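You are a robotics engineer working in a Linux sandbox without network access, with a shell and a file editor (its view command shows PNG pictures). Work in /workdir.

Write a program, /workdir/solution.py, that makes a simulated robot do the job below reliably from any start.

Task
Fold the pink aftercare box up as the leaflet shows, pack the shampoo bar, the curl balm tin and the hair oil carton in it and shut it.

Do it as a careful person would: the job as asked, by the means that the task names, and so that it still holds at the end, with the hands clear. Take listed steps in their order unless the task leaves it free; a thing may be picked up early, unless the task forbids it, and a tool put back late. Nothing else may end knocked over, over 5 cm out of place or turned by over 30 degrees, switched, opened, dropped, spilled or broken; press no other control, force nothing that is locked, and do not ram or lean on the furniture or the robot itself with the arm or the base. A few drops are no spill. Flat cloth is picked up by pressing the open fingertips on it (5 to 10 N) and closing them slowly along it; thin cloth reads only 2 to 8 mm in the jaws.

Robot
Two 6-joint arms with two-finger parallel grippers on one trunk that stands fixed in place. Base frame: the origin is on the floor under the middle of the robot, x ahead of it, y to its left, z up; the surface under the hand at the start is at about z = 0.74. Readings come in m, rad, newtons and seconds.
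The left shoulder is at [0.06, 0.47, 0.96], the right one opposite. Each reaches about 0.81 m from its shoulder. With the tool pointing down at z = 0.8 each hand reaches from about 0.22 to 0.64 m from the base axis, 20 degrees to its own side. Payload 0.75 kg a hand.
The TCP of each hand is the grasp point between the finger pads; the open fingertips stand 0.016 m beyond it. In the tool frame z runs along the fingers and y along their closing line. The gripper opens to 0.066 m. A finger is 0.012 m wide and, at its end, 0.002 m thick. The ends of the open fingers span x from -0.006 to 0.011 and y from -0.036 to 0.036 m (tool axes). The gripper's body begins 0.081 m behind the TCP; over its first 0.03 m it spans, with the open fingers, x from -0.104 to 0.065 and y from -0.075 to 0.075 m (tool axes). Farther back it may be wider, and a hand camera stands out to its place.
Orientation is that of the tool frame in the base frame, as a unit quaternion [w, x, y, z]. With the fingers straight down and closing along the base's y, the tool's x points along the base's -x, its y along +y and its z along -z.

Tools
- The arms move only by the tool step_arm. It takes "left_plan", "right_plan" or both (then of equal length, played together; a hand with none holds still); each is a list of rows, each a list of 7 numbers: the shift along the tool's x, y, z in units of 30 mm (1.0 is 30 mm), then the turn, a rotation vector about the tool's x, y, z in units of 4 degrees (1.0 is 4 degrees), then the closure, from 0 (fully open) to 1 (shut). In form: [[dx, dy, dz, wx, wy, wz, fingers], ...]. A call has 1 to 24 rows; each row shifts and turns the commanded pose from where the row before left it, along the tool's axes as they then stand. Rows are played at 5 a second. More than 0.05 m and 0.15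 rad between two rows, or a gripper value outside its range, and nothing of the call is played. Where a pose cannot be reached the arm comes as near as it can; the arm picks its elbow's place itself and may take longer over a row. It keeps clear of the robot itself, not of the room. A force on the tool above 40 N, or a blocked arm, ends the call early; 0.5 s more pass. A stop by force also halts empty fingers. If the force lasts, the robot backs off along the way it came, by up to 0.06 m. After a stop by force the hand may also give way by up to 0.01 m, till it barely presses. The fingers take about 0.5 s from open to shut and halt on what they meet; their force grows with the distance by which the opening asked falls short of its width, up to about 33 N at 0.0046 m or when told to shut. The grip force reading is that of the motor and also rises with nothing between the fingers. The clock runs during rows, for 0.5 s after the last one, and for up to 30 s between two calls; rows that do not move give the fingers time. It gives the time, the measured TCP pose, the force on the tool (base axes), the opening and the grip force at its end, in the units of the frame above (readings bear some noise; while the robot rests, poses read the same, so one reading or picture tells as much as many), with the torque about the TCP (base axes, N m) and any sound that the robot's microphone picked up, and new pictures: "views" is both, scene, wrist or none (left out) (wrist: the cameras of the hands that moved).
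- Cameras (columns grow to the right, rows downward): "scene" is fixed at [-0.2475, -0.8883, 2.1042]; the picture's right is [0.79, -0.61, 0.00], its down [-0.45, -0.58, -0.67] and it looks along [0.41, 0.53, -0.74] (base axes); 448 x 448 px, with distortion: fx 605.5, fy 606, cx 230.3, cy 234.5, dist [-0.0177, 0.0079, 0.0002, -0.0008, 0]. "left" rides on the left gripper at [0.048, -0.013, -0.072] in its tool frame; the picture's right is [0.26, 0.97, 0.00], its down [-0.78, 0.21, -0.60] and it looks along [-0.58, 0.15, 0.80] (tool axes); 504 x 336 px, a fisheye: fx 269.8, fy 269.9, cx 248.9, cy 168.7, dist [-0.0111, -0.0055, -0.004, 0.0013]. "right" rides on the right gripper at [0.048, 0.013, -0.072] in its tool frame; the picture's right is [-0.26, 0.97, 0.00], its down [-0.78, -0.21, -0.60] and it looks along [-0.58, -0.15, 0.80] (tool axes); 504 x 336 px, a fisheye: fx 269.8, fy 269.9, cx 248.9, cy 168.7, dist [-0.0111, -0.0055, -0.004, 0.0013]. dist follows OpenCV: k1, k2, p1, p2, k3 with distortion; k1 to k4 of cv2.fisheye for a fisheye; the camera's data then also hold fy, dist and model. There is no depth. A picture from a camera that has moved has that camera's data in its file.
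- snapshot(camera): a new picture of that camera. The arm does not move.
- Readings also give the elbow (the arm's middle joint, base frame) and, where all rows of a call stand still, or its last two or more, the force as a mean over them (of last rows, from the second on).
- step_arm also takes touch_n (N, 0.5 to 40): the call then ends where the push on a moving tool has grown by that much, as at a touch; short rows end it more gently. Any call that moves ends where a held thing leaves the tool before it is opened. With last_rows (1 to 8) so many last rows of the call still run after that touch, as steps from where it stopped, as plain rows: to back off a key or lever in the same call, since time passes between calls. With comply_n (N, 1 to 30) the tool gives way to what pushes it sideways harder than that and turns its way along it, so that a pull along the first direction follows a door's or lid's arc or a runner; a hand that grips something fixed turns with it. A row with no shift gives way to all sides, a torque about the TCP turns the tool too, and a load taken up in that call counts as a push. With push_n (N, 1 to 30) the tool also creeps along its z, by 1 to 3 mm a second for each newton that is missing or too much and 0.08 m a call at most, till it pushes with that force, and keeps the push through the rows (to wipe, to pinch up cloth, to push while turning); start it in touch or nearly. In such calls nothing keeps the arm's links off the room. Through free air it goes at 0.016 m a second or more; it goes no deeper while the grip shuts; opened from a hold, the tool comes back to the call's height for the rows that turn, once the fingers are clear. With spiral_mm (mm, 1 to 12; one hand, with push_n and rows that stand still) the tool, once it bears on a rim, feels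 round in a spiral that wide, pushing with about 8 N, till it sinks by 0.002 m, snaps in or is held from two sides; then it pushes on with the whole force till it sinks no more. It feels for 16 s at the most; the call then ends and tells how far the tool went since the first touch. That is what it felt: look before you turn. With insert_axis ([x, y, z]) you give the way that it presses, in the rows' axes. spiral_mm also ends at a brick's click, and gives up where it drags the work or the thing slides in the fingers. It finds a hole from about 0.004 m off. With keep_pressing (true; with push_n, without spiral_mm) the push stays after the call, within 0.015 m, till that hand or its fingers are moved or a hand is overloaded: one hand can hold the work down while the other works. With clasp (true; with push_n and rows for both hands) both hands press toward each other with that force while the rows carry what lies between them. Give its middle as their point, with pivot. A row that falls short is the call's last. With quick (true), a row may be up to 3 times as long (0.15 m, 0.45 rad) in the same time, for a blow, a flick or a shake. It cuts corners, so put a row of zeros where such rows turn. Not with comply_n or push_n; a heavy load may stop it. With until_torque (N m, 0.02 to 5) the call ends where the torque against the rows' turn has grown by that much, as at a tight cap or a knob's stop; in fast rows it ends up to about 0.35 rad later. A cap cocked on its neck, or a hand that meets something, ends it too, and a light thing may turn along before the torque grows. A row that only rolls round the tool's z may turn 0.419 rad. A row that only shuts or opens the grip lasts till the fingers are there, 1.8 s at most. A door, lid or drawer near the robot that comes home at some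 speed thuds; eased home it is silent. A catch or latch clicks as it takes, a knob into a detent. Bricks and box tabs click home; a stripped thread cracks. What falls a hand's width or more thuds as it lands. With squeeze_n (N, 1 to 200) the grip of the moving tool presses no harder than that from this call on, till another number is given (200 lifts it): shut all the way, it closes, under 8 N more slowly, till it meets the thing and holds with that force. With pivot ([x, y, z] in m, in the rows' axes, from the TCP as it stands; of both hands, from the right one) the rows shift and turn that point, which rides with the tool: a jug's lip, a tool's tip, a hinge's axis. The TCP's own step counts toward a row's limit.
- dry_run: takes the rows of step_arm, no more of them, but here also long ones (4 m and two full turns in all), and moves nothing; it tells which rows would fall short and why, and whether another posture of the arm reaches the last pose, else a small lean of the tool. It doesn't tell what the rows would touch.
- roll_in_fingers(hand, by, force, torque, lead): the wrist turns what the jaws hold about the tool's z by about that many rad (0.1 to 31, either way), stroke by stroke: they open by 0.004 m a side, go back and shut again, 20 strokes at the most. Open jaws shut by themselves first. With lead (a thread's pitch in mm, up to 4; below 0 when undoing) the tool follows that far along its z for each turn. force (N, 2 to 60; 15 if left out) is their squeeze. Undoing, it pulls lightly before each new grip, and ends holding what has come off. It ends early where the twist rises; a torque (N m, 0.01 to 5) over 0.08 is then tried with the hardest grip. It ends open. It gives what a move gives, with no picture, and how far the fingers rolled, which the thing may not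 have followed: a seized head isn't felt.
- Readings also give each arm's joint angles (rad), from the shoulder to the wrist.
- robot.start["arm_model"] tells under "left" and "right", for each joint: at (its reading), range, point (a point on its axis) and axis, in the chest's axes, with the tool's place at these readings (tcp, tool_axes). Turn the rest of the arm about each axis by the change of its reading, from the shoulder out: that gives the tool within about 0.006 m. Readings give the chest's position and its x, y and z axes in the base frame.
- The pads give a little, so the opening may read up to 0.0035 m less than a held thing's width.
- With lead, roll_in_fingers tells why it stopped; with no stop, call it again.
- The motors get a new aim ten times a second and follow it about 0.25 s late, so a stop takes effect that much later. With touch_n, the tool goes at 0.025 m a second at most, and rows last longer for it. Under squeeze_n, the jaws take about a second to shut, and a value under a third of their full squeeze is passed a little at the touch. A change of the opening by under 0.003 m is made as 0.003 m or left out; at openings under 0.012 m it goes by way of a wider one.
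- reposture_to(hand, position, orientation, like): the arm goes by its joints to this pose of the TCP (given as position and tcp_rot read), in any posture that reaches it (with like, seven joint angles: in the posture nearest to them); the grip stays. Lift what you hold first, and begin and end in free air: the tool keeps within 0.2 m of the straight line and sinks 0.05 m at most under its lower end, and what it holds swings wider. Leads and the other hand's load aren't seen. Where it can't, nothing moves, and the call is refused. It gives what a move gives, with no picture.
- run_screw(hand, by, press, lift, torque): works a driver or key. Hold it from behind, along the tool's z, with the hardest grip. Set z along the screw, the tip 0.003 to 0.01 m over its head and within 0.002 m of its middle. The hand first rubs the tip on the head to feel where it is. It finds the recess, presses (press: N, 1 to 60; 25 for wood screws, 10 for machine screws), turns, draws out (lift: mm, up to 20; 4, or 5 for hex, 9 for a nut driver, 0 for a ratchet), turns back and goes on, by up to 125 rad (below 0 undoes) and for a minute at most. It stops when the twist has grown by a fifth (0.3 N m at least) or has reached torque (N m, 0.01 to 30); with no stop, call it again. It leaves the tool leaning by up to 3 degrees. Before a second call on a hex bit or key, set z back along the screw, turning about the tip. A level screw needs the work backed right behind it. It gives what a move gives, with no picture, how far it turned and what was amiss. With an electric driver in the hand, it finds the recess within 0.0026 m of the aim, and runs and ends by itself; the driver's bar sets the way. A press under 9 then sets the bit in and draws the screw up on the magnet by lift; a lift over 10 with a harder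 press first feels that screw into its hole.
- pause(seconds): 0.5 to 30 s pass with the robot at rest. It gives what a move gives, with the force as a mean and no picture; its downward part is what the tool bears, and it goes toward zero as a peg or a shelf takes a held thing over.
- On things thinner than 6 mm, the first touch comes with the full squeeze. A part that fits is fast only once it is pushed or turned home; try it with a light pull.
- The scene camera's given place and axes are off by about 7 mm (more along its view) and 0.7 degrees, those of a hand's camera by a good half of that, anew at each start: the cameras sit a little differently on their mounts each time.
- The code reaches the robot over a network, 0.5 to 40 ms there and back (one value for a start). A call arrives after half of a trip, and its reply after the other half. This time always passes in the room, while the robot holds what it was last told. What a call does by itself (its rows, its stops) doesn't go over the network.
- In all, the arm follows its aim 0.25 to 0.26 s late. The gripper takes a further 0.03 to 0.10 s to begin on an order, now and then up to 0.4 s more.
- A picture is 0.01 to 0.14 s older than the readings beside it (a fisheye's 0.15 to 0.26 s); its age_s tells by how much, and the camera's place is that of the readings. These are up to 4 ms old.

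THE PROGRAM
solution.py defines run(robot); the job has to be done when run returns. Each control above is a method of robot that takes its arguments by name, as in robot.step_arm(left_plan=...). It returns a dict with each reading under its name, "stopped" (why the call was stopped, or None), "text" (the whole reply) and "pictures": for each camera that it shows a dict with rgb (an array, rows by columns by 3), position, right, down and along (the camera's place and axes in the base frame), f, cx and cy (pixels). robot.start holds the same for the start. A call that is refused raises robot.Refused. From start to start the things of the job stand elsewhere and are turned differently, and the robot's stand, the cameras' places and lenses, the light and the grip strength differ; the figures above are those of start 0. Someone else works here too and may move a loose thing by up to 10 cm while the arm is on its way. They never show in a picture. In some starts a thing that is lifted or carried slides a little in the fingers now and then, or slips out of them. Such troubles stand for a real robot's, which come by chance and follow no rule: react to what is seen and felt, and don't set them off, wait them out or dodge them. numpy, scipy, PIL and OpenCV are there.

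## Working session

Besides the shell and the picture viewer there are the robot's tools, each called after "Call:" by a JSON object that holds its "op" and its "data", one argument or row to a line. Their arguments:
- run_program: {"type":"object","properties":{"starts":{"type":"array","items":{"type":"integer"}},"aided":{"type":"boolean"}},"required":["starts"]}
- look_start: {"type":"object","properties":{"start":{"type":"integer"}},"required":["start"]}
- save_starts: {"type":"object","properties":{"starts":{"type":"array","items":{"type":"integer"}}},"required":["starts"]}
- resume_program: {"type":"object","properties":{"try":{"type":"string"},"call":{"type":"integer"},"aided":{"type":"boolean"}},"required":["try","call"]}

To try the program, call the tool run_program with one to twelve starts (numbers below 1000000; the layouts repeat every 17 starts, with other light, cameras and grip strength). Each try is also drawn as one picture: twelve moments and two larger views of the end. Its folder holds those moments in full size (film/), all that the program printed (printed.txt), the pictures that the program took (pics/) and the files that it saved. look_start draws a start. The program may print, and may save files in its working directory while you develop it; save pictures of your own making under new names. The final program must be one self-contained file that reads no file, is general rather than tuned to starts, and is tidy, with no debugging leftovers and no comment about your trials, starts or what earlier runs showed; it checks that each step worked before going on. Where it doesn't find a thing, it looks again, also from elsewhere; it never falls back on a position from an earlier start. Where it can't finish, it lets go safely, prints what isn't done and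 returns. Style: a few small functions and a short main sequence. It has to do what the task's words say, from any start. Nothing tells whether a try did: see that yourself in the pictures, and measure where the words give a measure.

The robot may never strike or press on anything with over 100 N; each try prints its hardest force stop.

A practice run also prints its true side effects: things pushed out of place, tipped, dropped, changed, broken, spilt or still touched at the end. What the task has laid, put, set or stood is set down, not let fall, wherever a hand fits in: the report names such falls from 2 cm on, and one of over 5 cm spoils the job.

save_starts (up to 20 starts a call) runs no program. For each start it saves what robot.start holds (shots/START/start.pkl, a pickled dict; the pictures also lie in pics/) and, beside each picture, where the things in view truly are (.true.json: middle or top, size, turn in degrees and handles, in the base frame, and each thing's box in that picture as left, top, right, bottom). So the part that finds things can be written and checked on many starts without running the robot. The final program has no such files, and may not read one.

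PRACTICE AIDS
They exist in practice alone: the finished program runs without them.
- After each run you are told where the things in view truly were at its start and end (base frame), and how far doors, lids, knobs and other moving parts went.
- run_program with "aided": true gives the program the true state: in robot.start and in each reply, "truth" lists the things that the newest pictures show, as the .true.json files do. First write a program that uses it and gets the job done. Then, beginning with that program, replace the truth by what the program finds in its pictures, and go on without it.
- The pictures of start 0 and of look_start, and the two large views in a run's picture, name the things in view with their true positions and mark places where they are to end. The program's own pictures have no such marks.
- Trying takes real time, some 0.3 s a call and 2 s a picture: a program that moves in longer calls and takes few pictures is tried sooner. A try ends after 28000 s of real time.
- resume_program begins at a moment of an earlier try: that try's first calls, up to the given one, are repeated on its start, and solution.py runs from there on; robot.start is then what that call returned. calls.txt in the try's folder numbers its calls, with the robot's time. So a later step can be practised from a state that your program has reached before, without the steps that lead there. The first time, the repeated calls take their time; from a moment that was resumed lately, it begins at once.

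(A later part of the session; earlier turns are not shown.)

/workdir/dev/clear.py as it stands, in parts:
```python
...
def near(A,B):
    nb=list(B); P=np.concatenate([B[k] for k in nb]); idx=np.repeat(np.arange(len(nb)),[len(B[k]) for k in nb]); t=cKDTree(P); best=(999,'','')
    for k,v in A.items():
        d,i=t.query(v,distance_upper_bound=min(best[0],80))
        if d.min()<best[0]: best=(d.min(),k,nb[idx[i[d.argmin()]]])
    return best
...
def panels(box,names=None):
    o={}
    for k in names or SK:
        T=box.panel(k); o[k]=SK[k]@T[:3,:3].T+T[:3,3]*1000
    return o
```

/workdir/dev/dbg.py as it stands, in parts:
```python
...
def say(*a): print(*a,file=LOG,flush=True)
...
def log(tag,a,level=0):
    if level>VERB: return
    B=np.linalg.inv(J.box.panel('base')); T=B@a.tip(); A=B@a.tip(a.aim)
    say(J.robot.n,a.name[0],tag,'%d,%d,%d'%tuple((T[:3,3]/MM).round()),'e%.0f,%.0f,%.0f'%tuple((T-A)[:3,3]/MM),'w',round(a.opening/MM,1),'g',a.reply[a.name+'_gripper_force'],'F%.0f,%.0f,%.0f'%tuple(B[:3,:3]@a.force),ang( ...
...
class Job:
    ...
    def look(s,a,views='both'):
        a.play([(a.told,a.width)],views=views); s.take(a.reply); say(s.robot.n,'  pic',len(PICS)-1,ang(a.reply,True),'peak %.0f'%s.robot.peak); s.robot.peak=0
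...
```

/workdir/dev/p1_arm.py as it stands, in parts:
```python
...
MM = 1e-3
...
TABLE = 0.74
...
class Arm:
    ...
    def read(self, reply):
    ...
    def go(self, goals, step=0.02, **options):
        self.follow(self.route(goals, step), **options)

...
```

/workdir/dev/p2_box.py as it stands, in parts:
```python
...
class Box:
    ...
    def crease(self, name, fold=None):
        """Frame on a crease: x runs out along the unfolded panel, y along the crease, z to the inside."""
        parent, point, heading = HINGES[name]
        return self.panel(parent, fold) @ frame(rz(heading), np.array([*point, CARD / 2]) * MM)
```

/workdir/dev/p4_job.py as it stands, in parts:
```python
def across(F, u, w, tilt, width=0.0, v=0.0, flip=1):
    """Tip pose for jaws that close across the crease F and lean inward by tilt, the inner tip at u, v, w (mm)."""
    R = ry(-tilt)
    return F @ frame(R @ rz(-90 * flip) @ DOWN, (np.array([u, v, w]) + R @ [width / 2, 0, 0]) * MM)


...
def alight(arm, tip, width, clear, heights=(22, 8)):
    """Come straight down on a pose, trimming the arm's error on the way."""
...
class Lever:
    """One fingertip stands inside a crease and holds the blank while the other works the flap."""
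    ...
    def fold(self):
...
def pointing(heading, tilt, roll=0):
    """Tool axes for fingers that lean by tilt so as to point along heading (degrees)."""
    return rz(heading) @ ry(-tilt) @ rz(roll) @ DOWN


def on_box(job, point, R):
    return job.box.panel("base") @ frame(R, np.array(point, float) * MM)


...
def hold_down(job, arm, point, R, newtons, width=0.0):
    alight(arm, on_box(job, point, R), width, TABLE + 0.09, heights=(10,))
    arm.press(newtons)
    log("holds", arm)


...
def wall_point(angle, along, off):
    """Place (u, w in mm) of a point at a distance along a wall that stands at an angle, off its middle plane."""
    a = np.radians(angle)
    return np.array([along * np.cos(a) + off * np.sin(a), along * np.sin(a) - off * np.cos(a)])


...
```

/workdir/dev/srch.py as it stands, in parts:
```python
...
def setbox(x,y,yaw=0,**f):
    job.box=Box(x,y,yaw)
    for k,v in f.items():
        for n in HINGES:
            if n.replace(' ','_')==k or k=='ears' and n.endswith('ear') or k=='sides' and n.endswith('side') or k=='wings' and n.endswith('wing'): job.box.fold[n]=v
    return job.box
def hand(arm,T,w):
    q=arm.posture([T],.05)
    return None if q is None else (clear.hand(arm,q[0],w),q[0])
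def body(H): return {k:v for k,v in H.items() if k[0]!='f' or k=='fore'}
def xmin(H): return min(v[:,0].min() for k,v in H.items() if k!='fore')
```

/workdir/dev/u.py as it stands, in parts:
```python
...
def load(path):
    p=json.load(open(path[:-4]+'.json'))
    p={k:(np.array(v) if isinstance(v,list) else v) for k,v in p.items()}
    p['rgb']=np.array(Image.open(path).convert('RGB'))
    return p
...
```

```bash
cd /workdir/dev; cat p4_job.py dbg.py flap.txt mk.sh
```

```text
def across(F, u, w, tilt, width=0.0, v=0.0, flip=1):
    """Tip pose for jaws that close across the crease F and lean inward by tilt, the inner tip at u, v, w (mm)."""
    R = ry(-tilt)
    return F @ frame(R @ rz(-90 * flip) @ DOWN, (np.array([u, v, w]) + R @ [width / 2, 0, 0]) * MM)


def raised(T, height):
    return frame(np.eye(3), [0, 0, height]) @ T


def alight(arm, tip, width, clear, heights=(22, 8)):
    """Come straight down on a pose, trimming the arm's error on the way."""
    arm.travel(raised(tip, 60 * MM), width, clear)
    for height in heights:
        arm.go([(raised(tip, height * MM), width)], 0.015)
        arm.trim()
    arm.go([(tip, width)], 0.004)


class Lever:
    """One fingertip stands inside a crease and holds the blank while the other works the flap."""

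    def __init__(self, arm, F, length, angle, v, flip, first=14):
        self.arm, self.F, self.length, self.v, self.flip = arm, F, length, v, flip
        self.rise = length * np.sin(np.radians(angle))
        self.inside = min(59 - length * np.cos(np.radians(angle)) - CARD / 2 * self.rise / length, 33)
        self.first = first
        self.lean = -1.8 if angle < 12 else 1

    def pose(self, lean, opening, lift=0.0):
        return across(self.F, -self.inside, CARD / 2 + lift, lean, opening, self.v, self.flip)

    def span(self, lean):
        """Jaw opening at which the flap's edge stays where the outer finger caught it."""
        t = np.radians(lean)
        return np.sqrt(max(self.length ** 2 - (self.rise + self.inside * np.sin(t)) ** 2, 0)) + self.inside * np.cos(t)

    def catch(self, squeeze):
        self.arm.grip((self.span(0) - 7) * MM, squeeze, wait=6)
        log("caught", self.arm, 1)

    def rock(self, lean, **options):
        slack = self.arm.opening / MM - self.span(self.lean)
        leans = np.linspace(self.lean, lean, 2 + int(abs(lean - self.lean) / 3.5))[1:]
        goals = [(self.pose(a, self.span(a) + slack), (self.span(a) + slack - 5) * MM) for a in leans]
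        self.lean = lean
        self.arm.go(goals, 0.024, push=self.arm.push, **options)
        log("rock %d %.1f" % (lean, self.span(lean) + slack), self.arm, 1)

    def jaws(self, lean, opening, step=0.012, **options):
        self.lean = lean
        self.arm.go([(self.pose(lean, opening), opening * MM)], step, **{"push": self.arm.push, **options})
        log("jaws %d %d" % (lean, opening), self.arm, 1)

    def upright(self, lean):
        arm = self.arm
        self.jaws(self.lean, min(66, arm.opening / MM + 4), push=(0, 0, -8), squeeze_n=200)
        arm.go([(self.pose(0.6 * self.lean, 58), 58 * MM), (self.pose(lean, 66), OPEN)], 0.01, push=arm.push)
        self.lean = lean
        log("upright", arm, 1)

    def shut(self):
        """Close the jaws step by step; tells whether they came all the way."""
        while self.arm.opening > 11 * MM:
            opening = max(self.arm.opening / MM - 10, 6)
            self.jaws(42, opening, 0.002, squeeze_n=10)
            if self.arm.opening / MM > opening + 4:
                return self.arm.opening < 25 * MM
        return True

    def lift(self):
        if self.rise < 2:
            self.arm.press(23)
            self.catch(15)
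            self.rock(self.first)
            self.rock(2)
            self.jaws(-1.5, min(66, self.arm.opening / MM + 6), 0.003, squeeze_n=200)
        if self.rise < 0.33 * self.length:
            self.arm.press(19)
            self.catch(9)
            self.rock(16)
            self.rock(32)
            self.rock(44, squeeze_n=8)
            self.upright(0)
            self.rise = 0.42 * self.length

    def fold(self):
        self.lift()
        for _ in range(2):
            self.arm.press(19)
            if self.rise < 0.75 * self.length:
                self.catch(9)
                for lean in (16, 30, 42):
                    self.rock(lean)
            else:
                self.jaws(20, 54, squeeze_n=10)
                self.jaws(42, 34)
            if self.shut():
                break
            self.upright(0)
            self.rise = 0.62 * self.length

    def leave(self):
        self.upright(2)
        self.arm.go([(self.pose(2, 66, 6), OPEN), (self.pose(2, 66, 60), OPEN)], 0.015)
        log("off", self.arm)

    def run(self, fully=True):
        alight(self.arm, self.pose(self.lean, 66), OPEN, TABLE + 0.09)
        try:
            self.fold() if fully else self.lift()
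        except Mishap as e:
            say("MISHAP", e)
        self.leave()


def pointing(heading, tilt, roll=0):
    """Tool axes for fingers that lean by tilt so as to point along heading (degrees)."""
    return rz(heading) @ ry(-tilt) @ rz(roll) @ DOWN


def on_box(job, point, R):
    return job.box.panel("base") @ frame(R, np.array(point, float) * MM)


def slide(arm, end, width):
    """Carry what lies under the fingertips to a pose, making up for the arm's give."""
    goal = end.copy()
    for _ in range(3):
        arm.go([(goal, width)], 0.012, push=arm.push)
        miss = (end - arm.tip())[:2, 3]
        log("slid", arm)
        if np.linalg.norm(miss) < 3 * MM:
            break
        goal[:2, 3] += miss
    arm.go([(raised(blend(goal, end, 0.7), 0.001), width)], push=arm.push / 2)


def drag(job, x, y, yaw):
    """Press both fingertips on the base and slide the blank to a place."""
    arm, spot = job.left, frame(pointing(-90, 0), np.array([0, 20, CARD]) * MM)
    alight(arm, job.box.panel("base") @ spot, 0.05, TABLE + 0.09, heights=(10,))
    arm.press(9)
    end = frame(rz(yaw), [x, y, TABLE]) @ spot
    slide(arm, end, 0.05)
    arm.go([(raised(end, 0.006), 0.05), (raised(end, 0.07), OPEN)], 0.02)


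def hold_down(job, arm, point, R, newtons, width=0.0):
    alight(arm, on_box(job, point, R), width, TABLE + 0.09, heights=(10,))
    arm.press(newtons)
    log("holds", arm)


def let_go(arm, height=0.08):
    here = arm.tip(arm.aim)
    arm.go([(raised(here, 0.006), arm.width), (raised(here, height), arm.width)], 0.03)


def withdraw(job, arm, point):
    """Move the hand, turned as it is, to a point over the box."""
    arm.go([(frame(arm.tip(arm.aim)[:3, :3], on_box(job, point, DOWN)[:3, 3]), OPEN)], 0.035)


def pinch_ear(job, name):
    """Take an ear from above and turn it well past square, so that it springs back to about square."""
    arm, side, first = job.left, HINGES[name][0], job.box.fold[name]
    up = 1 if (side == "right side") == ("back" in name) else -1
    F = job.box.crease(name, {side: 88})
    roll = 180 if side == "right side" else 0
    slant = {"left front ear": 28, "right front ear": 10}.get(name, 0)

    def pose(angle, height=32):
        lean = slant * np.clip((140 - angle) / 70, 0, 1)
        R = ry(-angle) @ rx(90 * up) @ ry(-lean) @ rz(roll) @ DOWN
        return F @ frame(R, ry(-angle) @ [42 * MM, -up * height * MM, 0])

    alight(arm, pose(first), 40 * MM, TABLE + 0.09, heights=(30,))
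    arm.grip(0, 15, wait=6)
    log("pinched", arm)
    arm.go([(pose(a), 0) for a in np.linspace(first, 162, 10)[1:]], 0.024)
    log("turned", arm)
    arm.go([(pose(a), 0) for a in (144, 126, 108, 92)], 0.024)
    arm.go([(pose(90), 0.016), (pose(90, 37), 0.02), (pose(90, 80), 0.03)], 0.015, squeeze_n=200)
    log("left", arm)


def fold_ears(job):
    for x, names in ((-60, ("right front ear", "right back ear")), (60, ("left back ear", "left front ear"))):
        hold_down(job, job.right, (x, -168, 6), pointing(62, 32), 8)
        for name in names:
            pinch_ear(job, name)
            job.look(job.left)
        if x > 0:
            withdraw(job, job.left, (-20, 60, 130))
        let_go(job.right)


def wall_point(angle, along, off):
    """Place (u, w in mm) of a point at a distance along a wall that stands at an angle, off its middle plane."""
    a = np.radians(angle)
    return np.array([along * np.cos(a) + off * np.sin(a), along * np.sin(a) - off * np.cos(a)])


def behind(F, point, tilt, width):
    """Goal for jaws across the crease F with the outer tip at a point (u, w in mm)."""
    t = np.radians(tilt)
    return across(F, point[0] - width * np.cos(t), point[1] - width * np.sin(t), tilt, width, 0, -1), width * MM


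def anchor_base(job):
    hold_down(job, job.left, (0, 46, 4), pointing(-90, 36, 90), 14)


def ahead(F, point, tilt, width):
    """Goal for jaws across the crease F with the inner tip at a point (u, w in mm)."""
    return across(F, *point, tilt, width, 0, -1), width * MM


def raise_front(job):
    arm, F = job.right, job.box.crease("front wall")
    inward = -F[:3, 0]
    anchor_base(job)
    alight(arm, behind(F, (114, 1.5), -42, 50)[0], 50 * MM, TABLE + 0.1)
    path = (93, 1), (87, 27), (73, 49), (54, 67), (31, 80), (-8, 79), (-22, 71), (-28, 62)
    for point in path:
        arm.go([behind(F, point, -42, 50)], 0.008, push=inward)
        log("raise %d %d" % point, arm)
    arm.go([behind(F, point, -42, 50) for point in ((-8, 80), (40, 78), (75, 65), (130, 100))], 0.02)
    log("off", arm)
    let_go(job.left)


CURL = (  # inner fingertip (u, w), tilt, opening, push (u, w)
    ((20, 86), -22, 54, (-1, 0)), ((-14, 89), -22, 56, (-2, -1)), ((-25, 81), -20, 58, (-1, -3)),
    ((-32, 72), -15, 58, (0, -4)), ((-35, 62), -12, 56, (1, -4)), ((-35, 52), -9, 52, (1, -4)),
    ((-34, 42), -6, 46, (1, -4)), ((-31, 32), -3, 40, (1, -3)), ((-26, 24), 0, 31, (1, -2)),
    ((-18, 21), 0, 21, (0, -1)), ((-11, 21), 0, 13, (0, -1)))


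def roll_home(job):
    arm, F = job.right, job.box.crease("front wall")
    L = tipslog(arm, F)

    def goal(point, tilt, width):
        return across(F, *point, tilt, width, -50, 1), width * MM

    fold = job.box.fold
    anchor_base(job)
    flap = fold["front wall"] + fold["wall top"] + fold["inner wall"]
    start = wall_point(fold["front wall"], 49, 0) + wall_point(flap, 40, 16)
    arm.travel(*goal(start + [40, 25], -22, 30), TABLE + 0.1)
    arm.go([goal(start + [12, 0], -22, 40)], 0.015)
    arm.trim()
    for point, tilt, width, push in CURL:
        arm.go([goal(point, tilt, width)], 0.005, push=F[:3, :3] @ [push[0], 0, push[1]])
        L("curl %d %d" % point)
    arm.follow([(arm.solve(goal((-8.4, 20), 0, 10)[0], arm.aim)[0], 0)], (0, 0, -8), wait=5, squeeze_n=10)
    L("pinch")
    say("PINCHED", job.robot.n)
    let_go(job.left, 0.085)
    R = pointing(-130, 35, 90)
    job.left.go([(on_box(job, point, R), 0) for point in ((60, 0, 90), (60, -73, 80))], 0.025)
    job.left.trim()
    job.left.go([(on_box(job, (60, -73, 64), R), 0)], 0.01)
    job.left.trim()
    job.left.go([(on_box(job, (60, -73, 55), R), 0)], 0.004)
    log("ridge", job.left)
    say("RIDGE", job.robot.n)
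    for newtons in (10, 18, 26):
        job.left.follow([(job.left.aim, 0)], (0, 0, -newtons), wait=3)
        log("press", job.left)
    job.look(job.left)
    job.left.go([(on_box(job, point, R), 0) for point in ((60, -73, 62), (60, -73, 80), (75, 10, 90))], 0.025)
    arm.go([goal((-16, 22), 0, 25)], 0.004, squeeze_n=200)
    L("open")
    arm.go([goal((-16, 80), 0, 25)], 0.012)
    L("up")
    job.look(arm)

import pickle,os
np.set_printoptions(precision=4, suppress=True, linewidth=200)
CAL={(7, 'left'):[1.0, 0.38, 0.01, -4.06, 1.55, 1.48, 4.8, 2.78, 1.48, -0.13, -0.22, -0.3, 4.3, -4.05, 1.0],
(7, 'right'):[0.94, -0.08, 0.43, -3.37, 0.92, -1.33, -3.8, 3.13, 2.87, 0.01, 0.01, -0.09, 4.12, 4.42, -1.79]}
LOG=open('log.txt','w'); PICS=[]; J=None
SHORT={n:''.join(w[0] for w in n.split())+(n.split()[-1][1] if n in('lid','left side','right side') else '') for n in HINGES}
def say(*a): print(*a,file=LOG,flush=True)
def tr(r): return {t['name'][19:] if t['name'].startswith('pink') else t['name']:t for t in r.get('truth',[])}
LAST={}
def ang(r,every=False):
    T=tr(r); o=[]
    if '' in T: t=T['']; o.append('(%d %d %d y%.0f t%.0f)'%(*np.round((np.array(t['centre'])-[0,0,.741])/MM),t['yaw'],t['tilt']))
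    return ' '.join(o+['%s:%.0f'%(SHORT[n],T[n]['now']) for n in HINGES if n in T and (abs(T[n]['now']-LAST.get(n,0))>.9 and not LAST.update({n:T[n]['now']}) or every and abs(T[n]['now'])>.9)])
VERB=0
def log(tag,a,level=0):
    if level>VERB: return
    B=np.linalg.inv(J.box.panel('base')); T=B@a.tip(); A=B@a.tip(a.aim)
    say(J.robot.n,a.name[0],tag,'%d,%d,%d'%tuple((T[:3,3]/MM).round()),'e%.0f,%.0f,%.0f'%tuple((T-A)[:3,3]/MM),'w',round(a.opening/MM,1),'g',a.reply[a.name+'_gripper_force'],'F%.0f,%.0f,%.0f'%tuple(B[:3,:3]@a.force),ang(a.reply))
class Count:
    def __init__(s,r): s.r=r; s.n=int(os.environ.get('N0',0))+N0; s.start=r.start; s.Refused=r.Refused; s.peak=0
    def __getattr__(s,k):
        def f(**kw):
            s.n+=1; r=getattr(s.r,k)(**kw)
            s.peak=max(getattr(s,'peak',0),*[np.linalg.norm(r[h+'_ft_force']) for h in ('left','right')])
            if VERB>1: say(s.n,k,*[(h[0],np.round(np.array(r[h+'_position'])/MM).astype(int).tolist(),r[h+'_ft_force']) for h in('left','right')],[l for l in r['text'].split('\n') if not any(l.startswith(x) for x in('left','right','time','chest','stops'))])
            if r.get('stopped'): say(s.n,'STOP',r['stopped'])
            for key in r:
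                if not key.startswith(('stopped','text','time','left','right','chest','truth','pictures','arm_model')): say(s.n,'KEY',key,r[key])
            for l in r['text'].split('\n'):
                if 'click' in l or 'thud' in l or 'sound' in l: say(s.n,'TEXT',l[:200])
            if r.get('pictures'): PICS.append(r); pickle.dump(PICS,open('log.pkl','wb'))
            return r
        return f
class Job:
    def __init__(s,robot):
        global J; J=s
        s.robot=robot=Count(robot); s.left,s.right=Arm(robot,'left'),Arm(robot,'right')
        for a in (s.left,s.right):
            a.offset=np.radians(CAL[7,a.name][:6]); a.shift=np.array(CAL[7,a.name][12:])*MM; a.swing(a.q)
        s.box=Box(0,0,0); s.take(robot.start)
    def take(s,r):
        T=tr(r)
        if '' in T: s.box.x,s.box.y,s.box.yaw=*T['']['centre'][:2],T['']['yaw']
        for n in HINGES:
            if n in T: s.box.fold[n]=T[n]['now']
    def look(s,a,views='both'):
        a.play([(a.told,a.width)],views=views); s.take(a.reply); say(s.robot.n,'  pic',len(PICS)-1,ang(a.reply,True),'peak %.0f'%s.robot.peak); s.robot.peak=0
def at(job,p,R=np.eye(3)): return job.box.panel('base')@frame(R@DOWN,np.array(p,float)*MM)
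def tipslog(arm,F):
    def L(tag):
        T=np.linalg.inv(F)@arm.tip(); p=apply(T,[[0,arm.opening/2,0],[0,-arm.opening/2,0]])[:,[0,2]]/MM; p=p[np.argsort(p[:,0])]
        log(tag+' in %d,%d out %d,%d |'%tuple(p.round().ravel()),arm)
    return L
def flap(job,name,L,v,flip,goal):
    for i in range(4):
        before=job.box.fold[name]
        if before>goal: break
        Lever(job.left,job.box.crease(name),L,before,v,flip).run()
        job.look(job.left,'both')
        if before>55: break
def roll(job):
    for i in range(5):
        before=job.box.fold['wall top']+job.box.fold['inner wall']
        if before>80: break
        F=job.box.crease('wall top')@frame(np.eye(3),[3.45*MM,0,0])
        Lever(job.left,F,50,before,0,-1,24).run()
        job.look(job.left,'both')
        if before>60: break
#!/bin/sh
cd /workdir/dev; cat p1_arm.py p2_box.py p4_job.py dbg.py - > ../solution.py; python3 -m py_compile ../solution.py
```

```bash
cd /workdir/dev; cat fake.py srch.py clear.py film.py lg; ls ../runs/042_start7 ../runs/042_start7/film; tail -30 ../runs/042_start7/log.txt
```

```text
# kinematic stand-in for the robot: checks that a program runs and stays in reach.  usage: fake.py [start] [json of folds/pose]
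import sys,pickle,os,json,numpy as np,runpy,glob,copy
from scipy.spatial.transform import Rotation
sys.path.insert(0,'/workdir/dev'); import clear
os.makedirs('/tmp/fake',exist_ok=True); os.chdir('/tmp/fake')
G=runpy.run_path('/workdir/solution.py')
class Robot:
    class Refused(Exception): pass
    def __init__(s,seed,box=None,fold={}):
        s.start=pickle.load(open(f'/workdir/shots/{seed}/start.pkl','rb'))
        s.arms={h:G['Arm'](s,h) for h in('left','right')}; s.w={h:.066 for h in s.arms}; s.t=0; s.n=G['N0']; s.worst={}
        s.cmd={h:a.chain(a.q)[0] for h,a in s.arms.items()}; s.q={h:a.q.copy() for h,a in s.arms.items()}
        T=json.load(open(glob.glob(f'/workdir/shots/{seed}/pics/*scene.true.json')[0])); T=T['things'] if isinstance(T,dict) and 'things' in T else T
        s.truth=[t for t in T if isinstance(t,dict)]
        if box:
            for t in s.truth:
                if t['name']=='pink aftercare box': t['centre'][:2]=box[:2]; t['yaw']=box[2]
        s.truth=[t for t in s.truth if t['name'][19:] not in fold]+[dict(name='pink aftercare box '+k,now=v) for k,v in fold.items()]
        s.start['truth']=s.truth
    def ik(s,h,T,q):
        a=s.arms[h]; q,m=a.solve(G['frame'](T[:3,:3],G['apply'](T,G['TIP'])),q)
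        if m>.006: print('call',s.n,h,'falls short by',round(m,3))
        return q
    def true(s,h):
        a=getattr(G['run'].__globals__['J'],h,None)
        return s.q[h] if a is None else s.q[h]-(a.told-a.aim)
    def check(s):
        J=G['run'].__globals__['J']
        if J is None: return
        H={h:clear.hand(getattr(J,h),s.true(h),s.w[h]) for h in s.q}
        d=clear.near(H['left'],H['right']) if np.linalg.norm(H['left']['rail'][0]-H['right']['rail'][0])<450 else (999,)
        if d[0]<s.worst.get('hands',(35,))[0]: s.worst['hands']=d
        for h in s.moved:
            body={k:v for k,v in H[h].items() if k[0]!='f'}
            if min(v[:,2].min() for v in body.values())<940:
                d=clear.near(body,clear.panels(J.box))
                if d[0]<s.worst.get(h,(12,))[0]: s.worst[h]=d
            x=min(v[:,0].min() for k,v in H[h].items() if k!='fore')
            if x<s.worst.get(h+' x',(175,))[0]: s.worst[h+' x']=(x,)
    def reply(s,views=None,cams=()):
        if s.worst: print('call',s.n+1,{k:(round(v[0]),*v[1:]) for k,v in s.worst.items()}); s.worst={}
        s.n+=1; r=dict(stopped=None,text='',time_s=s.t,truth=s.truth,pictures={})
        for h,a in s.arms.items():
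            T=a.chain(s.true(h))[0]; x,y,z,w=Rotation.from_matrix(T[:3,:3]).as_quat()
            r.update({h+'_position':T[:3,3].tolist(),h+'_tcp_rot':[w,x,y,z],h+'_ft_force':(-getattr(getattr(G['run'].__globals__['J'],h,None),'push',np.zeros(3))).tolist(),h+'_mean force':[0,0,0],h+'_wrist_torque':[0,0,0],h+'_width':s.w[h],h+'_gripper_force':0,h+'_joint angles':np.insert(s.true(h),2,0).tolist()})
        return r
    def step_arm(s,left_plan=None,right_plan=None,views=None,**o):
        bad=set(o)-{'touch_n','last_rows','comply_n','push_n','keep_pressing','squeeze_n','quick','pivot'}; assert not bad,bad
        if left_plan and right_plan: assert len(left_plan)==len(right_plan)
        for h,plan in(('left',left_plan),('right',right_plan)):
            if plan is None: continue
            assert 1<=len(plan)<=24,len(plan); json.dumps(plan)
            for row in plan:
                assert np.linalg.norm(row[:3])*.03<=.05 and np.radians(np.linalg.norm(row[3:6])*4)<=.15 and 0<=row[6]<=1,row
                s.cmd[h]=s.cmd[h]@G['frame'](G['rotv'](np.radians(np.array(row[3:6])*4)),np.array(row[:3])*.03)
                s.q[h]=s.ik(h,s.cmd[h],s.q[h]); s.w[h]=(1-row[6])*.066; s.moved=[h]
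                if any(row[:6]): s.check()
        s.t+=.5+.2*len(left_plan or right_plan)
        return s.reply()
    def reposture_to(s,hand,position,orientation,like):
        w,x,y,z=orientation; s.cmd[hand]=G['frame'](Rotation.from_quat([x,y,z,w]).as_matrix(),position)
        q0=s.q[hand]; q1=s.ik(hand,s.cmd[hand],np.delete(like,2)); s.moved=[hand]
        for k in np.linspace(0,1,8): s.q[hand]=q0+k*(q1-q0); s.check()
        s.t+=3; return s.reply()
    def snapshot(s,camera): return s.reply()
    def pause(s,seconds): s.t+=seconds; return s.reply()
if __name__=='__main__':
    r=Robot(int(sys.argv[1]) if len(sys.argv)>1 else 7,*(eval(sys.argv[2]) if len(sys.argv)>2 else ()))
    G['run'](r); print('ok',r.n,'calls',round(r.t),'s')
# helpers for pose searches
import sys,pickle,numpy as np,runpy,itertools
sys.path.insert(0,'/workdir/dev'); import clear
src=''.join(open('/workdir/dev/'+f).read() for f in('p1_arm.py','p2_box.py','p4_job.py')); exec(src)
class R0:
    def __init__(s,n=7): s.start=pickle.load(open(f'/workdir/shots/{n}/start.pkl','rb'))
rb=R0(); LA,RA=Arm(rb,'left'),Arm(rb,'right')
class JJ: pass
job=JJ()
def setbox(x,y,yaw=0,**f):
    job.box=Box(x,y,yaw)
    for k,v in f.items():
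        for n in HINGES:
            if n.replace(' ','_')==k or k=='ears' and n.endswith('ear') or k=='sides' and n.endswith('side') or k=='wings' and n.endswith('wing'): job.box.fold[n]=v
    return job.box
def hand(arm,T,w):
    q=arm.posture([T],.05)
    return None if q is None else (clear.hand(arm,q[0],w),q[0])
def body(H): return {k:v for k,v in H.items() if k[0]!='f' or k=='fore'}
def xmin(H): return min(v[:,0].min() for k,v in H.items() if k!='fore')
# design-time clearance model (mm in tool axes about the fingertip midpoint; b = distance behind the tips)
import numpy as np
from scipy.spatial import cKDTree, ConvexHull
def skin(V,step=5):
    V=np.array(V,float); out=[]
    for s in ConvexHull(V).simplices:
        a,b,c=V[s]; n=int(max(np.linalg.norm(a-b),np.linalg.norm(a-c),np.linalg.norm(b-c))/step)+1
        i,j=np.mgrid[0:n+1,0:n+1]; m=i+j<=n; out.append(a+np.outer(i[m]/n,b-a)+np.outer(j[m]/n,c-a))
    P=np.concatenate(out); return P[np.unique(np.round(P/(step*.6)),axis=0,return_index=True)[1]]
def cube(x,y,b): return [(i-3.4,j,-k) for i in x for j in y for k in b]
PARTS={'rail':skin(cube((-32,32),(-75,75),(97,113))),'wrist':skin(cube((-32,32),(-36,36),(113,240)),8),
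 'd405':skin([(x-3.4,y,-b) for y in(-22,22) for x,b in((-102,112),(-63,129),(-112,133),(-73,152),(-30,130),(-30,165),(-85,160))]),
 'eye':skin(cube((33,65),(-27,27),(85,115)))}
FING=skin([(x-3.4,y,-b) for xs,ys,b in(((-1.6,8.4),(0,2),0),((-14,15.6),(3.5,17),36),((-28,25),(8,42),97)) for x in xs for y in ys],3)
def hand(arm,q,w):
    T=arm.tip(q); o={k:v for k,v in PARTS.items()}
    o['f+']=FING+[0,w*500,0]; o['f-']=(FING+[0,w*500,0])*[1,-1,1]
    o={k:v@T[:3,:3].T+T[:3,3]*1000 for k,v in o.items()}
    pts=arm.chain(q+arm.offset)[1]*1000; a,b=pts[3],pts[4]; a=b+(a-b)/np.linalg.norm(a-b)*300 if np.linalg.norm(a-b)>1 else pts[2]
    d=(b-a)/np.linalg.norm(b-a); e=np.cross(d,[0,0,1]); e/=np.linalg.norm(e); f=np.cross(d,e)
    o['fore']=np.array([a+(b-a)*s+36*(np.cos(t)*e+np.sin(t)*f) for s in np.linspace(0,1.08,30) for t in np.arange(12)*np.pi/6])
    return o
def near(A,B):
    nb=list(B); P=np.concatenate([B[k] for k in nb]); idx=np.repeat(np.arange(len(nb)),[len(B[k]) for k in nb]); t=cKDTree(P); best=(999,'','')
    for k,v in A.items():
        d,i=t.query(v,distance_upper_bound=min(best[0],80))
        if d.min()<best[0]: best=(d.min(),k,nb[idx[i[d.argmin()]]])
    return best
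OUT={'right side':[(81.5,-73.2),(130.8,-73.2),(130.8,73.2),(81.5,73.2)],'right back ear':[(84.5,73.2),(128.8,73.2),(128.9,110),(119.6,130),(84.5,130)],
'right front ear':[(84.5,-73.2),(128.8,-73.2),(127.6,-115),(118,-133.5),(84.5,-133.5)],'right lid wing':[(77,131.1),(91.7,136.4),(104.7,151.2),(118.4,176),(118.4,246.5),(77,262.5)],
'front wall':[(-82.7,-76.5),(82.7,-76.5),(82.7,-125.7),(-82.7,-125.7)],'wall top':[(-80,-125.7),(80,-125.7),(80,-132.6),(-80,-132.6)],'inner wall':[(-78.7,-132.6),(78.7,-132.6),(76,-179.1),(61,-182),(-61,-182),(-76,-179.1)],
'back wall':[(-81.8,76.5),(81.8,76.5),(81.8,125.7),(-81.8,125.7)],'lid':[(-77,125.7),(77,125.7),(77,268.6),(-77,268.6)],'lid flap':[(-72.8,268.6),(72.8,268.6),(61,309.5),(-61,309.5)]}
for k in list(OUT):
    if k.startswith('right'): OUT[k.replace('right','left')]=[(-x,y) for x,y in OUT[k]]
SK={k:skin([(x,y,z) for x,y in v for z in(0,3)],3) for k,v in OUT.items()}
def panels(box,names=None):
    o={}
    for k in names or SK:
        T=box.panel(k); o[k]=SK[k]@T[:3,:3].T+T[:3,3]*1000
    return o
import sys
from u import *
# usage: film.py run [crop]  : sheet of the logged pictures
d=sorted(glob.glob('/workdir/runs/*'))[-1] if len(sys.argv)<2 or sys.argv[1]=='-' else glob.glob('/workdir/runs/'+sys.argv[1]+'*')[-1]
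L=pickle.load(open(d+'/log.pkl','rb')); ims=[]
sel=[int(a) for a in sys.argv[2:]] or range(len(L))
for i in sel:
    for c,p in L[i]['pictures'].items():
        if c=='scene':
            t=[t for t in L[i].get('truth',[]) if t['name']=='pink aftercare box']
            uv=proj(p,np.array(t[0]['centre'] if t else [.38,.1,.74])+[0,0,.04]); r=.2*p['f']/np.linalg.norm(p['position']-[.38,.1,.74])
            im=Image.fromarray(p['rgb']).resize((504,336),Image.LANCZOS,box=tuple(np.clip([uv[0]-r*1.2,uv[1]-r*.8,uv[0]+r*1.2,uv[1]+r*.8],0,448)))
        else: im=Image.fromarray(np.rot90(p['rgb'],2))
        im=np.array(im); cv2.putText(im,str(i),(5,20),0,.7,(0,255,0),2); ims.append(im)
sheet(ims,3 if len(ims)<10 else 4)
cat $(ls -d /workdir/runs/* | tail -1)/log.txt
../runs/042_start7:
calls.txt
film
film.png
log.pkl
log.txt
pics
printed.txt
solution.py

../runs/042_start7/film:
00_414s.png
01_438s.png
02_461s.png
03_461s.png
04_486s.png
05_493s.png
06_513s.png
07_540s.png
08_554s.png
09_554s.png
10_559s.png
11_559s.png
318 l slid -22,-83,3 e8,8,0 w 49.1 g 0.0 F-3,6,8 (380 89 0 y-1 t0) rsi:80 lsi:82 rfe:81 rbe:82 lfe:80 lbe:82 fw:45 wt:17 iw:7
319 l slid -26,-87,3 e11,11,0 w 49.0 g 0.1 F-1,6,8 (376 85 0 y-1 t0)
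320 l slid -31,-92,3 e10,9,0 w 49.1 g 0.1 F-1,6,9 (372 80 0 y-2 t0)
323   pic 0 (372 81 1 y-2 t0) rsi:80 lsi:82 rfe:81 rbe:82 lfe:80 lbe:82 fw:44 wt:17 iw:7 peak 16
DRAGGED 323
330 l holds 2,46,3 e2,0,-1 w 0.0 g 25.3 F-5,3,17 (372 81 0 y-2 t0)
334 r curl 20 86 in 20,86 out 69,66 | -48,-121,78 e2,1,0 w 53.1 g 0.0 F-3,-6,1 (372 80 0 y-2 t0) lsi:81 rfe:84 lfe:85 fw:68 wt:20
335 r curl -14 89 in -14,86 out 38,65 | -51,-89,77 e-1,-0,-3 w 56.0 g 0.1 F-3,-8,1 (372 80 0 y-2 t0) rfe:90 lfe:90 fw:88 wt:23 iw:9
336 r curl -25 81 in -25,78 out 30,58 | -50,-79,69 e-0,-0,-3 w 59.2 g 0.4 F-4,-7,3 (372 80 0 y-2 t0) rfe:95 lfe:95 fw:91 wt:33 iw:14
337 r curl -32 72 in -31,69 out 26,54 | -50,-74,63 e-0,-1,-3 w 59.2 g 0.4 F-3,-6,6 (372 80 0 y-2 t0) rfe:98 lfe:99 wt:41 iw:22
338 r curl -35 62 in -34,60 out 21,48 | -50,-70,55 e-0,-1,-2 w 56.4 g 0.2 F-4,-6,6 (372 80 0 y-2 t0) lfe:97 wt:42 iw:39
339 r curl -35 52 in -34,52 out 18,43 | -50,-68,49 e-0,-1,-0 w 52.6 g 0.5 F-3,-5,6 (372 80 0 y-2 t0) rsi:82 lsi:82 rfe:96 lfe:96 wt:44 iw:53
340 r curl -34 42 in -33,42 out 12,37 | -49,-66,41 e1,-0,-0 w 45.8 g 0.0 F-4,-6,8 (372 80 0 y-2 t0) rsi:83 lsi:83 rfe:94 lfe:94 wt:41 iw:75
341 r curl -31 32 in -33,33 out 6,31 | -49,-63,34 e1,2,1 w 39.2 g 0.9 F-3,-5,8 (372 80 0 y-2 t0) rfe:92 lfe:92 wt:40 iw:89
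342 r curl -26 24 in -29,28 out 3,28 | -49,-64,30 e1,2,4 w 31.9 g 1.2 F-2,-3,7 (372 80 0 y-2 t0) rsi:85 lsi:85 rfe:89 lfe:89 fw:88 wt:41 iw:98
343 r curl -18 21 in -22,26 out 1,26 | -49,-66,28 e1,3,5 w 23.2 g 12.4 F-1,-2,11 (372 80 0 y-2 t0) rsi:86 lsi:86 rfe:91 lfe:91 fw:90 iw:109
344 r curl -11 21 in -15,25 out 2,25 | -48,-70,26 e2,2,4 w 16.7 g 16.6 F-2,-1,10 (372 80 0 y-2 t0) rsi:87 lsi:87 rfe:90 lfe:90 wt:47 iw:115
345 r pinch in -8,17 out 1,17 | -48,-73,19 e2,0,-3 w 9.7 g 8.2 F-1,0,10 (373 80 0 y-2 t0) wt:56 iw:121
PINCHED 345
349 l ridge 59,-73,56 e-1,-0,1 w 0.0 g 25.0 F2,-1,1 (372 80 1 y-2 t0) rsi:88 lsi:88 wt:61 iw:119
RIDGE 349
350 l press 59,-73,54 e-1,-0,-1 w 0.0 g 25.2 F-7,5,15 (372 80 1 y-2 t0) wt:62 iw:118
351 KEY heard click, click
351 TEXT heard: click, click
351 l press 59,-73,52 e-1,0,-3 w 0.0 g 25.5 F2,-1,21 (372 80 1 y-2 t0) wt:80 iw:100
352 l press 59,-73,52 e-1,0,-3 w 0.0 g 24.6 F-10,6,28 (372 80 1 y-2 t0)
353   pic 1 (372 80 1 y-1 t0) rsi:89 lsi:89 rfe:90 rbe:82 lfe:90 lbe:82 fw:90 wt:81 iw:99 peak 31
355 r open in -13,13 out 12,14 | -52,-74,15 e-0,-3,-8 w 24.9 g 0.0 F-0,1,-4 (372 80 0 y-1 t0) wt:80
356 r up in -15,77 out 10,77 | -50,-72,78 e1,-1,-3 w 24.9 g 0.1 F0,1,-3 (372 80 0 y-1 t0)
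357   pic 2 (372 80 0 y-1 t0) rsi:89 lsi:89 rfe:90 rbe:82 lbe:82 fw:90 wt:80 iw:99 peak 11
```

```bash
cd /workdir/dev; python3 film.py 042 ; python3 - <<'E'
import pickle
P=pickle.load(open('/workdir/runs/042_start7/log.pkl','rb'))
for t in P[-1]['truth']: print(t)
E
```

```text
{'name': 'pink aftercare box', 'centre': [0.372, 0.08, 0.741], 'size': [0.163, 0.153, 0.003], 'yaw': -1.0, 'tilt': 0, 'foot_top_z': [0.74, 0.743]}
{'name': 'shampoo bar', 'centre': [0.49, -0.268, 0.754], 'size': [0.062, 0.048, 0.02], 'yaw': 107.0, 'tilt': 0, 'foot_top_z': [0.744, 0.764]}
{'name': 'pink aftercare box inside', 'top': [0.372, 0.082, 0.743], 'size': [0.136, 0.116], 'yaw': -1.0}
{'name': 'curl balm tin', 'centre': [0.414, -0.286, 0.754], 'size': [0.05, 0.05, 0.02], 'yaw': 95.0, 'tilt': 0, 'foot_top_z': [0.744, 0.764]}
{'name': 'hair oil carton', 'centre': [0.343, -0.302, 0.754], 'size': [0.088, 0.028, 0.02], 'yaw': 100.0, 'tilt': 0, 'foot_top_z': [0.744, 0.764]}
{'name': 'pink aftercare box wall top', 'centre': [0.37, 0.007, 0.791], 'moves': 'turns', 'axis': [-1.0, 0.02, 0.0], 'pivot': [0.37, 0.003, 0.79], 'now': 80.3, 'shut_open': [90.0, 0.0]}
{'name': 'pink aftercare box right side', 'centre': [0.454, 0.078, 0.766], 'moves': 'turns', 'axis': [-0.02, -1.0, 0.0], 'pivot': [0.453, 0.078, 0.741], 'now': 88.9, 'shut_open': [90.0, 0.0]}
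{'name': 'pink aftercare box inner wall', 'centre': [0.37, 0.011, 0.767], 'handles': [[0.37, 0.011, 0.751]], 'moves': 'turns', 'axis': [-1.0, 0.02, 0.0], 'pivot': [0.37, 0.01, 0.792], 'now': 98.8, 'shut_open': [90.0, 0.0]}
{'name': 'pink aftercare box front wall', 'centre': [0.37, 0.003, 0.766], 'moves': 'turns', 'axis': [-1.0, 0.02, 0.0], 'pivot': [0.37, 0.004, 0.741], 'now': 89.5, 'shut_open': [90.0, 0.0]}
{'name': 'pink aftercare box right back ear', 'centre': [0.428, 0.156, 0.766], 'handles': [[0.408, 0.159, 0.763]], 'moves': 'turns', 'axis': [0.02, 0.0, 1.0], 'pivot': [0.456, 0.152, 0.767], 'now': 82.5, 'shut_open': [90.0, 0.0]}
{'name': 'pink aftercare box left side', 'centre': [0.29, 0.082, 0.766], 'moves': 'turns', 'axis': [0.02, 1.0, 0.0], 'pivot': [0.29, 0.082, 0.741], 'now': 88.9, 'shut_open': [90.0, 0.0]}
{'name': 'pink aftercare box right front ear', 'centre': [0.423, 0.006, 0.767], 'handles': [[0.4, 0.006, 0.763]], 'moves': 'turns', 'axis': [-0.02, 0.0, -1.0], 'pivot': [0.452, 0.005, 0.767], 'now': 89.6, 'shut_open': [90.0, 0.0]}
{'name': 'pink aftercare box back wall', 'centre': [0.374, 0.181, 0.741], 'moves': 'turns', 'axis': [1.0, -0.02, 0.0], 'pivot': [0.374, 0.157, 0.741], 'now': -0.0, 'shut_open': [90.0, 0.0]}
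{'name': 'pink aftercare box left back ear', 'centre': [0.319, 0.159, 0.766], 'handles': [[0.34, 0.161, 0.757]], 'moves': 'turns', 'axis': [0.02, 0.0, -1.0], 'pivot': [0.292, 0.155, 0.767], 'now': 81.8, 'shut_open': [90.0, 0.0]}
{'name': 'pink aftercare box right lid wing', 'centre': [0.472, 0.278, 0.742], 'handles': [[0.487, 0.289, 0.742]], 'moves': 'turns', 'axis': [-0.02, -1.0, 0.0], 'pivot': [0.453, 0.276, 0.741], 'now': 0.5, 'shut_open': [90.0, 0.0]}
{'name': 'box leaflet', 'centre': [0.681, 0.088, 0.873], 'size': [0.42, 0.193, 0.265], 'yaw': -79.0, 'tilt': 0, 'foot_top_z': [0.74, 1.005]}
```

View /tmp/a.png

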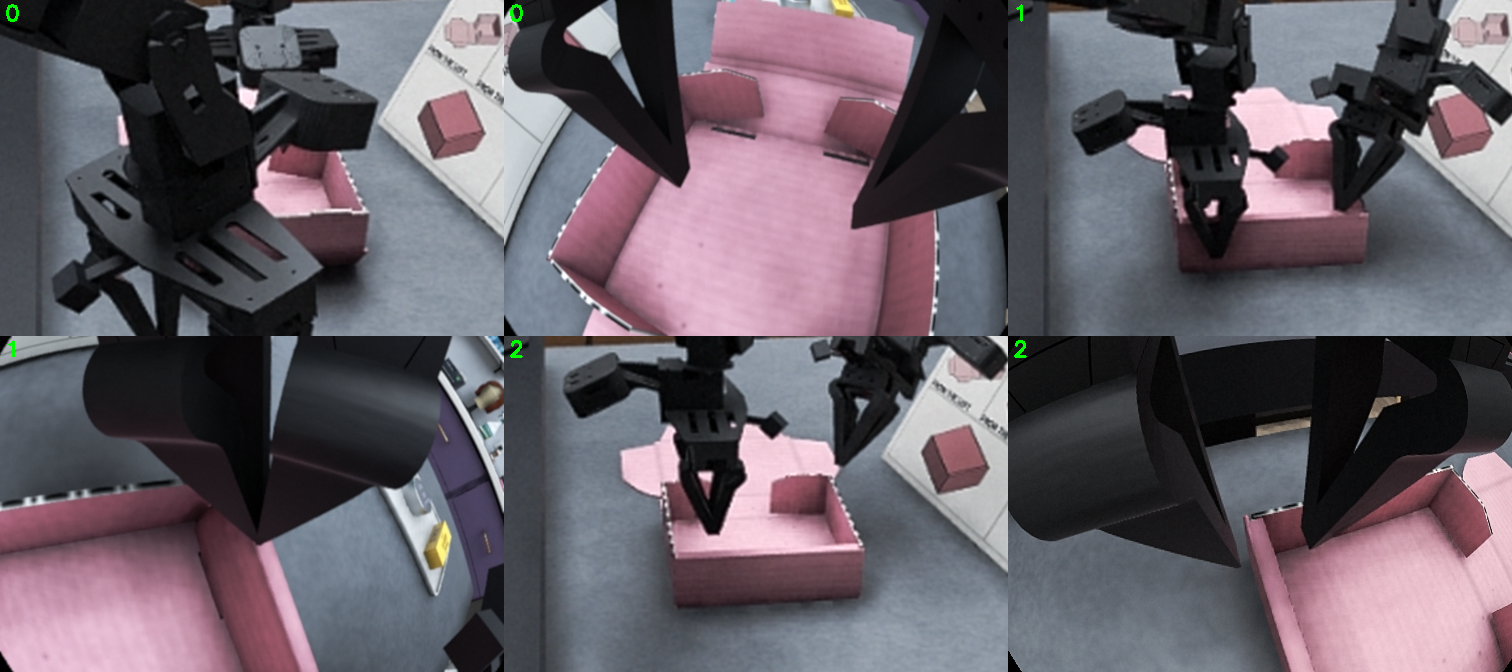

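View /workdir/runs/042_start7/film/11_559s.png

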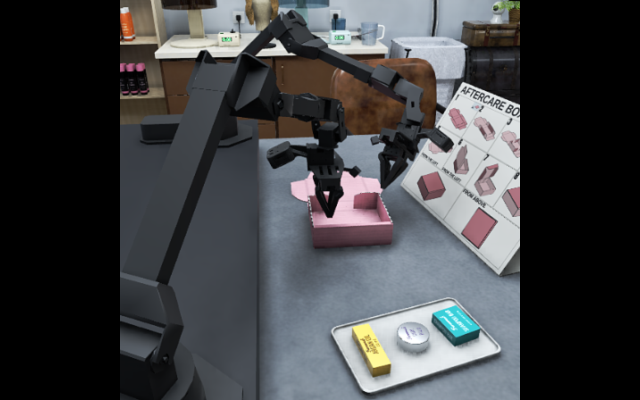

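```bash
cd /workdir/dev; cat >> p4_job.py <<'E'


def steady_base(job, newtons=12):
    hold_down(job, job.right, (0, 20, 4), pointing(60, 30), newtons)


def raise_back(job, flip, last=20):
    arm, F = job.left, job.box.crease("back wall")

    def goal(point, tilt=-42, width=50):
        t = np.radians(tilt)
        return across(F, point[0] - width * np.cos(t), point[1] - width * np.sin(t), tilt, width, 0, flip), width * MM

    def lid(wall, bend, along=163):
        return wall_point(wall, 49, 0) + wall_point(wall + bend, along, 0)

    alight(arm, goal((243, 1.5))[0], 50 * MM, TABLE + 0.1)
    arm.go([goal((214, 1))], 0.008, push=-F[:3, 0])
    log("under", arm)
    for wall, bend in ((10, 0), (25, 0), (45, 0), (65, 0), (80, 0), (90, 0), (90, last)):
        arm.go([goal(lid(wall, bend))], 0.015)
        log("raise %d %d" % (wall, bend), arm)
    job.look(arm)
    arm.go([goal(lid(wall, bend)) for wall, bend in ((90, 0), (75, 0), (60, 0), (45, 0), (35, 0))], 0.025)
    log("back", arm)
    arm.go([goal(lid(35, 0, 215))], 0.02)
    log("off", arm)
E
(cat <<'E'
N0=357
def run(robot):
    job=Job(robot)
    job.box.fold.update({"right side":89,"left side":89,"front wall":90,"wall top":80,"inner wall":99,"right back ear":82,"left back ear":82,"right front ear":90,"left front ear":90})
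    Lever(job.left,job.box.crease("lid flap"),41,0,0,1).run(False)
    job.look(job.left)
    say("TUCK LIFTED",job.robot.n)
    steady_base(job)
    raise_back(job,1)
    job.look(job.left)
E
) | ./mk.sh
cat > /tmp/s.py <<'E'
exec(open('/workdir/dev/srch.py').read())
b=setbox(.372,.08,0,sides=89,ears=88,front_wall=90,wall_top=80,inner_wall=99)
F=b.crease("back wall")
for flip in(1,-1):
  for wall,bend in((0,0),(45,0),(90,0),(90,20)):
    p=wall_point(wall,49,0)+wall_point(wall+bend,163,0); t=np.radians(-42)
    T=across(F,p[0]-50*np.cos(t),p[1]-50*np.sin(t),-42,50,0,flip)
    h=hand(LA,T,.05); b.fold['back wall']=wall; b.fold['lid']=bend
    r=hand(RA,on_box(job,(0,20,4),pointing(60,30)),0)
    print(flip,wall,bend,None if h is None else (h[1].round(2),round(xmin(h[0])),clear.near(h[0],r[0])), clear.near(body(r[0]),clear.panels(b)))
E
python3 /tmp/s.py
```

```text
1 0 0 (array([-0.08,  0.51,  2.23,  1.1 ,  0.85, -1.02]), 310, (999, '', '')) (np.float64(0.42973747236779153), 'eye', 'inner wall')
1 45 0 (array([ 0.12,  0.08,  2.16,  0.89,  1.02, -0.42]), 310, (999, '', '')) (np.float64(0.42973747236779153), 'eye', 'inner wall')
1 90 0 (array([0.54, 0.11, 1.87, 0.82, 0.91, 0.1 ]), 310, (np.float64(39.642057083597905), 'f+', 'd405')) (np.float64(0.42973747236779153), 'eye', 'inner wall')
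1 90 20 (array([0.66, 0.22, 1.76, 0.8 , 0.84, 0.2 ]), 310, (np.float64(16.044091934433123), 'f+', 'd405')) (np.float64(0.2945421870467543), 'd405', 'lid')
-1 0 0 (array([-0.08,  0.5 ,  2.25,  1.11,  0.84,  2.1 ]), 257, (999, '', '')) (np.float64(0.42973747236779153), 'eye', 'inner wall')
-1 45 0 (array([0.12, 0.06, 2.19, 0.9 , 1.01, 2.72]), 257, (999, '', '')) (np.float64(0.42973747236779153), 'eye', 'inner wall')
-1 90 0 None (np.float64(0.42973747236779153), 'eye', 'inner wall')
-1 90 20 (array([ 0.67,  0.2 ,  1.78,  0.8 ,  0.82, -2.94]), 257, (np.float64(15.931853902198396), 'f-', 'd405')) (np.float64(0.2945421870467543), 'd405', 'lid')
```

```bash
cd /workdir/dev; cat > /tmp/s.py <<'E'
exec(open('/workdir/dev/srch.py').read())
b=setbox(.372,.08,0,sides=89,ears=88,front_wall=90,wall_top=80,inner_wall=99,back_wall=90)
for y in (0,20):
 for head,tilt,roll in((90,0,0),(90,0,180),(90,15,0),(90,15,180),(90,25,0),(90,25,180),(90,25,90),(90,25,-90),(90,35,90),(90,35,-90),(60,30,90),(60,30,-90),(60,30,180)):
    w=.06 if roll in(0,180) else 0
    r=hand(RA,on_box(job,(0,y,4),pointing(head,tilt,roll)),w)
    if r is None: print(y,head,tilt,roll,None); continue
    o=[]
    for bend in(0,20,30,40,50):
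        b.fold['lid']=bend; o.append(round(clear.near(r[0],clear.panels(b,['lid','lid flap']))[0]))
    d=clear.near(r[0],clear.panels(b,['inner wall','wall top','front wall','left side','right side']))
    print(y,head,tilt,roll,r[1].round(2),o,round(d[0]),d[1:],round(xmin(r[0])))
E
python3 /tmp/s.py
```

```text
0 90 0 0 None
0 90 0 180 None
0 90 15 0 [ 1.01  1.14  0.69  0.16  1.09 -0.62] [1, 1, 0, 1, 0] 19 ('eye', 'wall top') 297
0 90 15 180 [1.   1.11 0.76 0.16 1.05 2.51] [38, 15, 0, 0, 0] 24 ('f-', 'left side') 297
0 90 25 0 [ 0.98  1.01  1.    0.34  0.79 -0.79] [27, 0, 0, 0, 0] 9 ('eye', 'wall top') 297
0 90 25 180 [0.97 1.   1.04 0.35 0.77 2.33] [55, 32, 17, 1, 0] 16 ('f-', 'inner wall') 297
0 90 25 90 [ 0.98  1.    1.03  0.34  0.77 -2.37] [48, 20, 4, 0, 0] 9 ('f+', 'wall top') 257
0 90 25 -90 [0.97 1.01 1.   0.34 0.79 0.77] [48, 20, 4, 1, 0] 9 ('f-', 'wall top') 310
0 90 35 90 [ 0.94  0.94  1.22  0.68  0.57 -2.7 ] [69, 39, 22, 3, 1] 0 ('f+', 'inner wall') 257
0 90 35 -90 [0.93 0.96 1.19 0.67 0.59 0.44] [69, 39, 22, 3, 1] 0 ('f-', 'inner wall') 310
0 60 30 90 [ 1.06  0.92  1.24 -0.02  0.46 -1.54] [43, 15, 1, 0, 0] 2 ('f+', 'wall top') 229
0 60 30 -90 [ 1.05  0.92  1.24 -0.    0.46  1.57] [46, 18, 2, 0, 0] 1 ('f-', 'inner wall') 272
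0 60 30 180 None
20 90 0 0 None
20 90 0 180 None
20 90 15 0 None
20 90 15 180 None
20 90 25 0 [ 1.    1.09  0.84  0.31  0.86 -0.73] [7, 0, 1, 0, 0] 2 ('eye', 'wall top') 297
20 90 25 180 [0.99 1.07 0.89 0.32 0.83 2.39] [35, 14, 0, 0, 0] 21 ('f-', 'left side') 297
20 90 25 90 [ 1.    1.07  0.89  0.31  0.84 -2.31] [28, 1, 0, 0, 0] 13 ('rail', 'wall top') 257
20 90 25 -90 [0.99 1.09 0.85 0.31 0.86 0.82] [28, 1, 0, 0, 0] 13 ('rail', 'wall top') 310
20 90 35 90 [ 0.97  1.    1.11  0.61  0.6  -2.61] [49, 20, 5, 1, 0] 3 ('rail', 'front wall') 257
20 90 35 -90 [0.96 1.01 1.08 0.6  0.62 0.54] [49, 20, 5, 0, 0] 3 ('rail', 'front wall') 310
20 60 30 90 [ 1.08  0.97  1.11 -0.04  0.53 -1.51] [23, 0, 0, 0, 0] 0 ('rail', 'front wall') 229
20 60 30 -90 [ 1.07  0.97  1.11 -0.02  0.53  1.6 ] [26, 1, 0, 0, 0] 0 ('rail', 'wall top') 272
20 60 30 180 None
```

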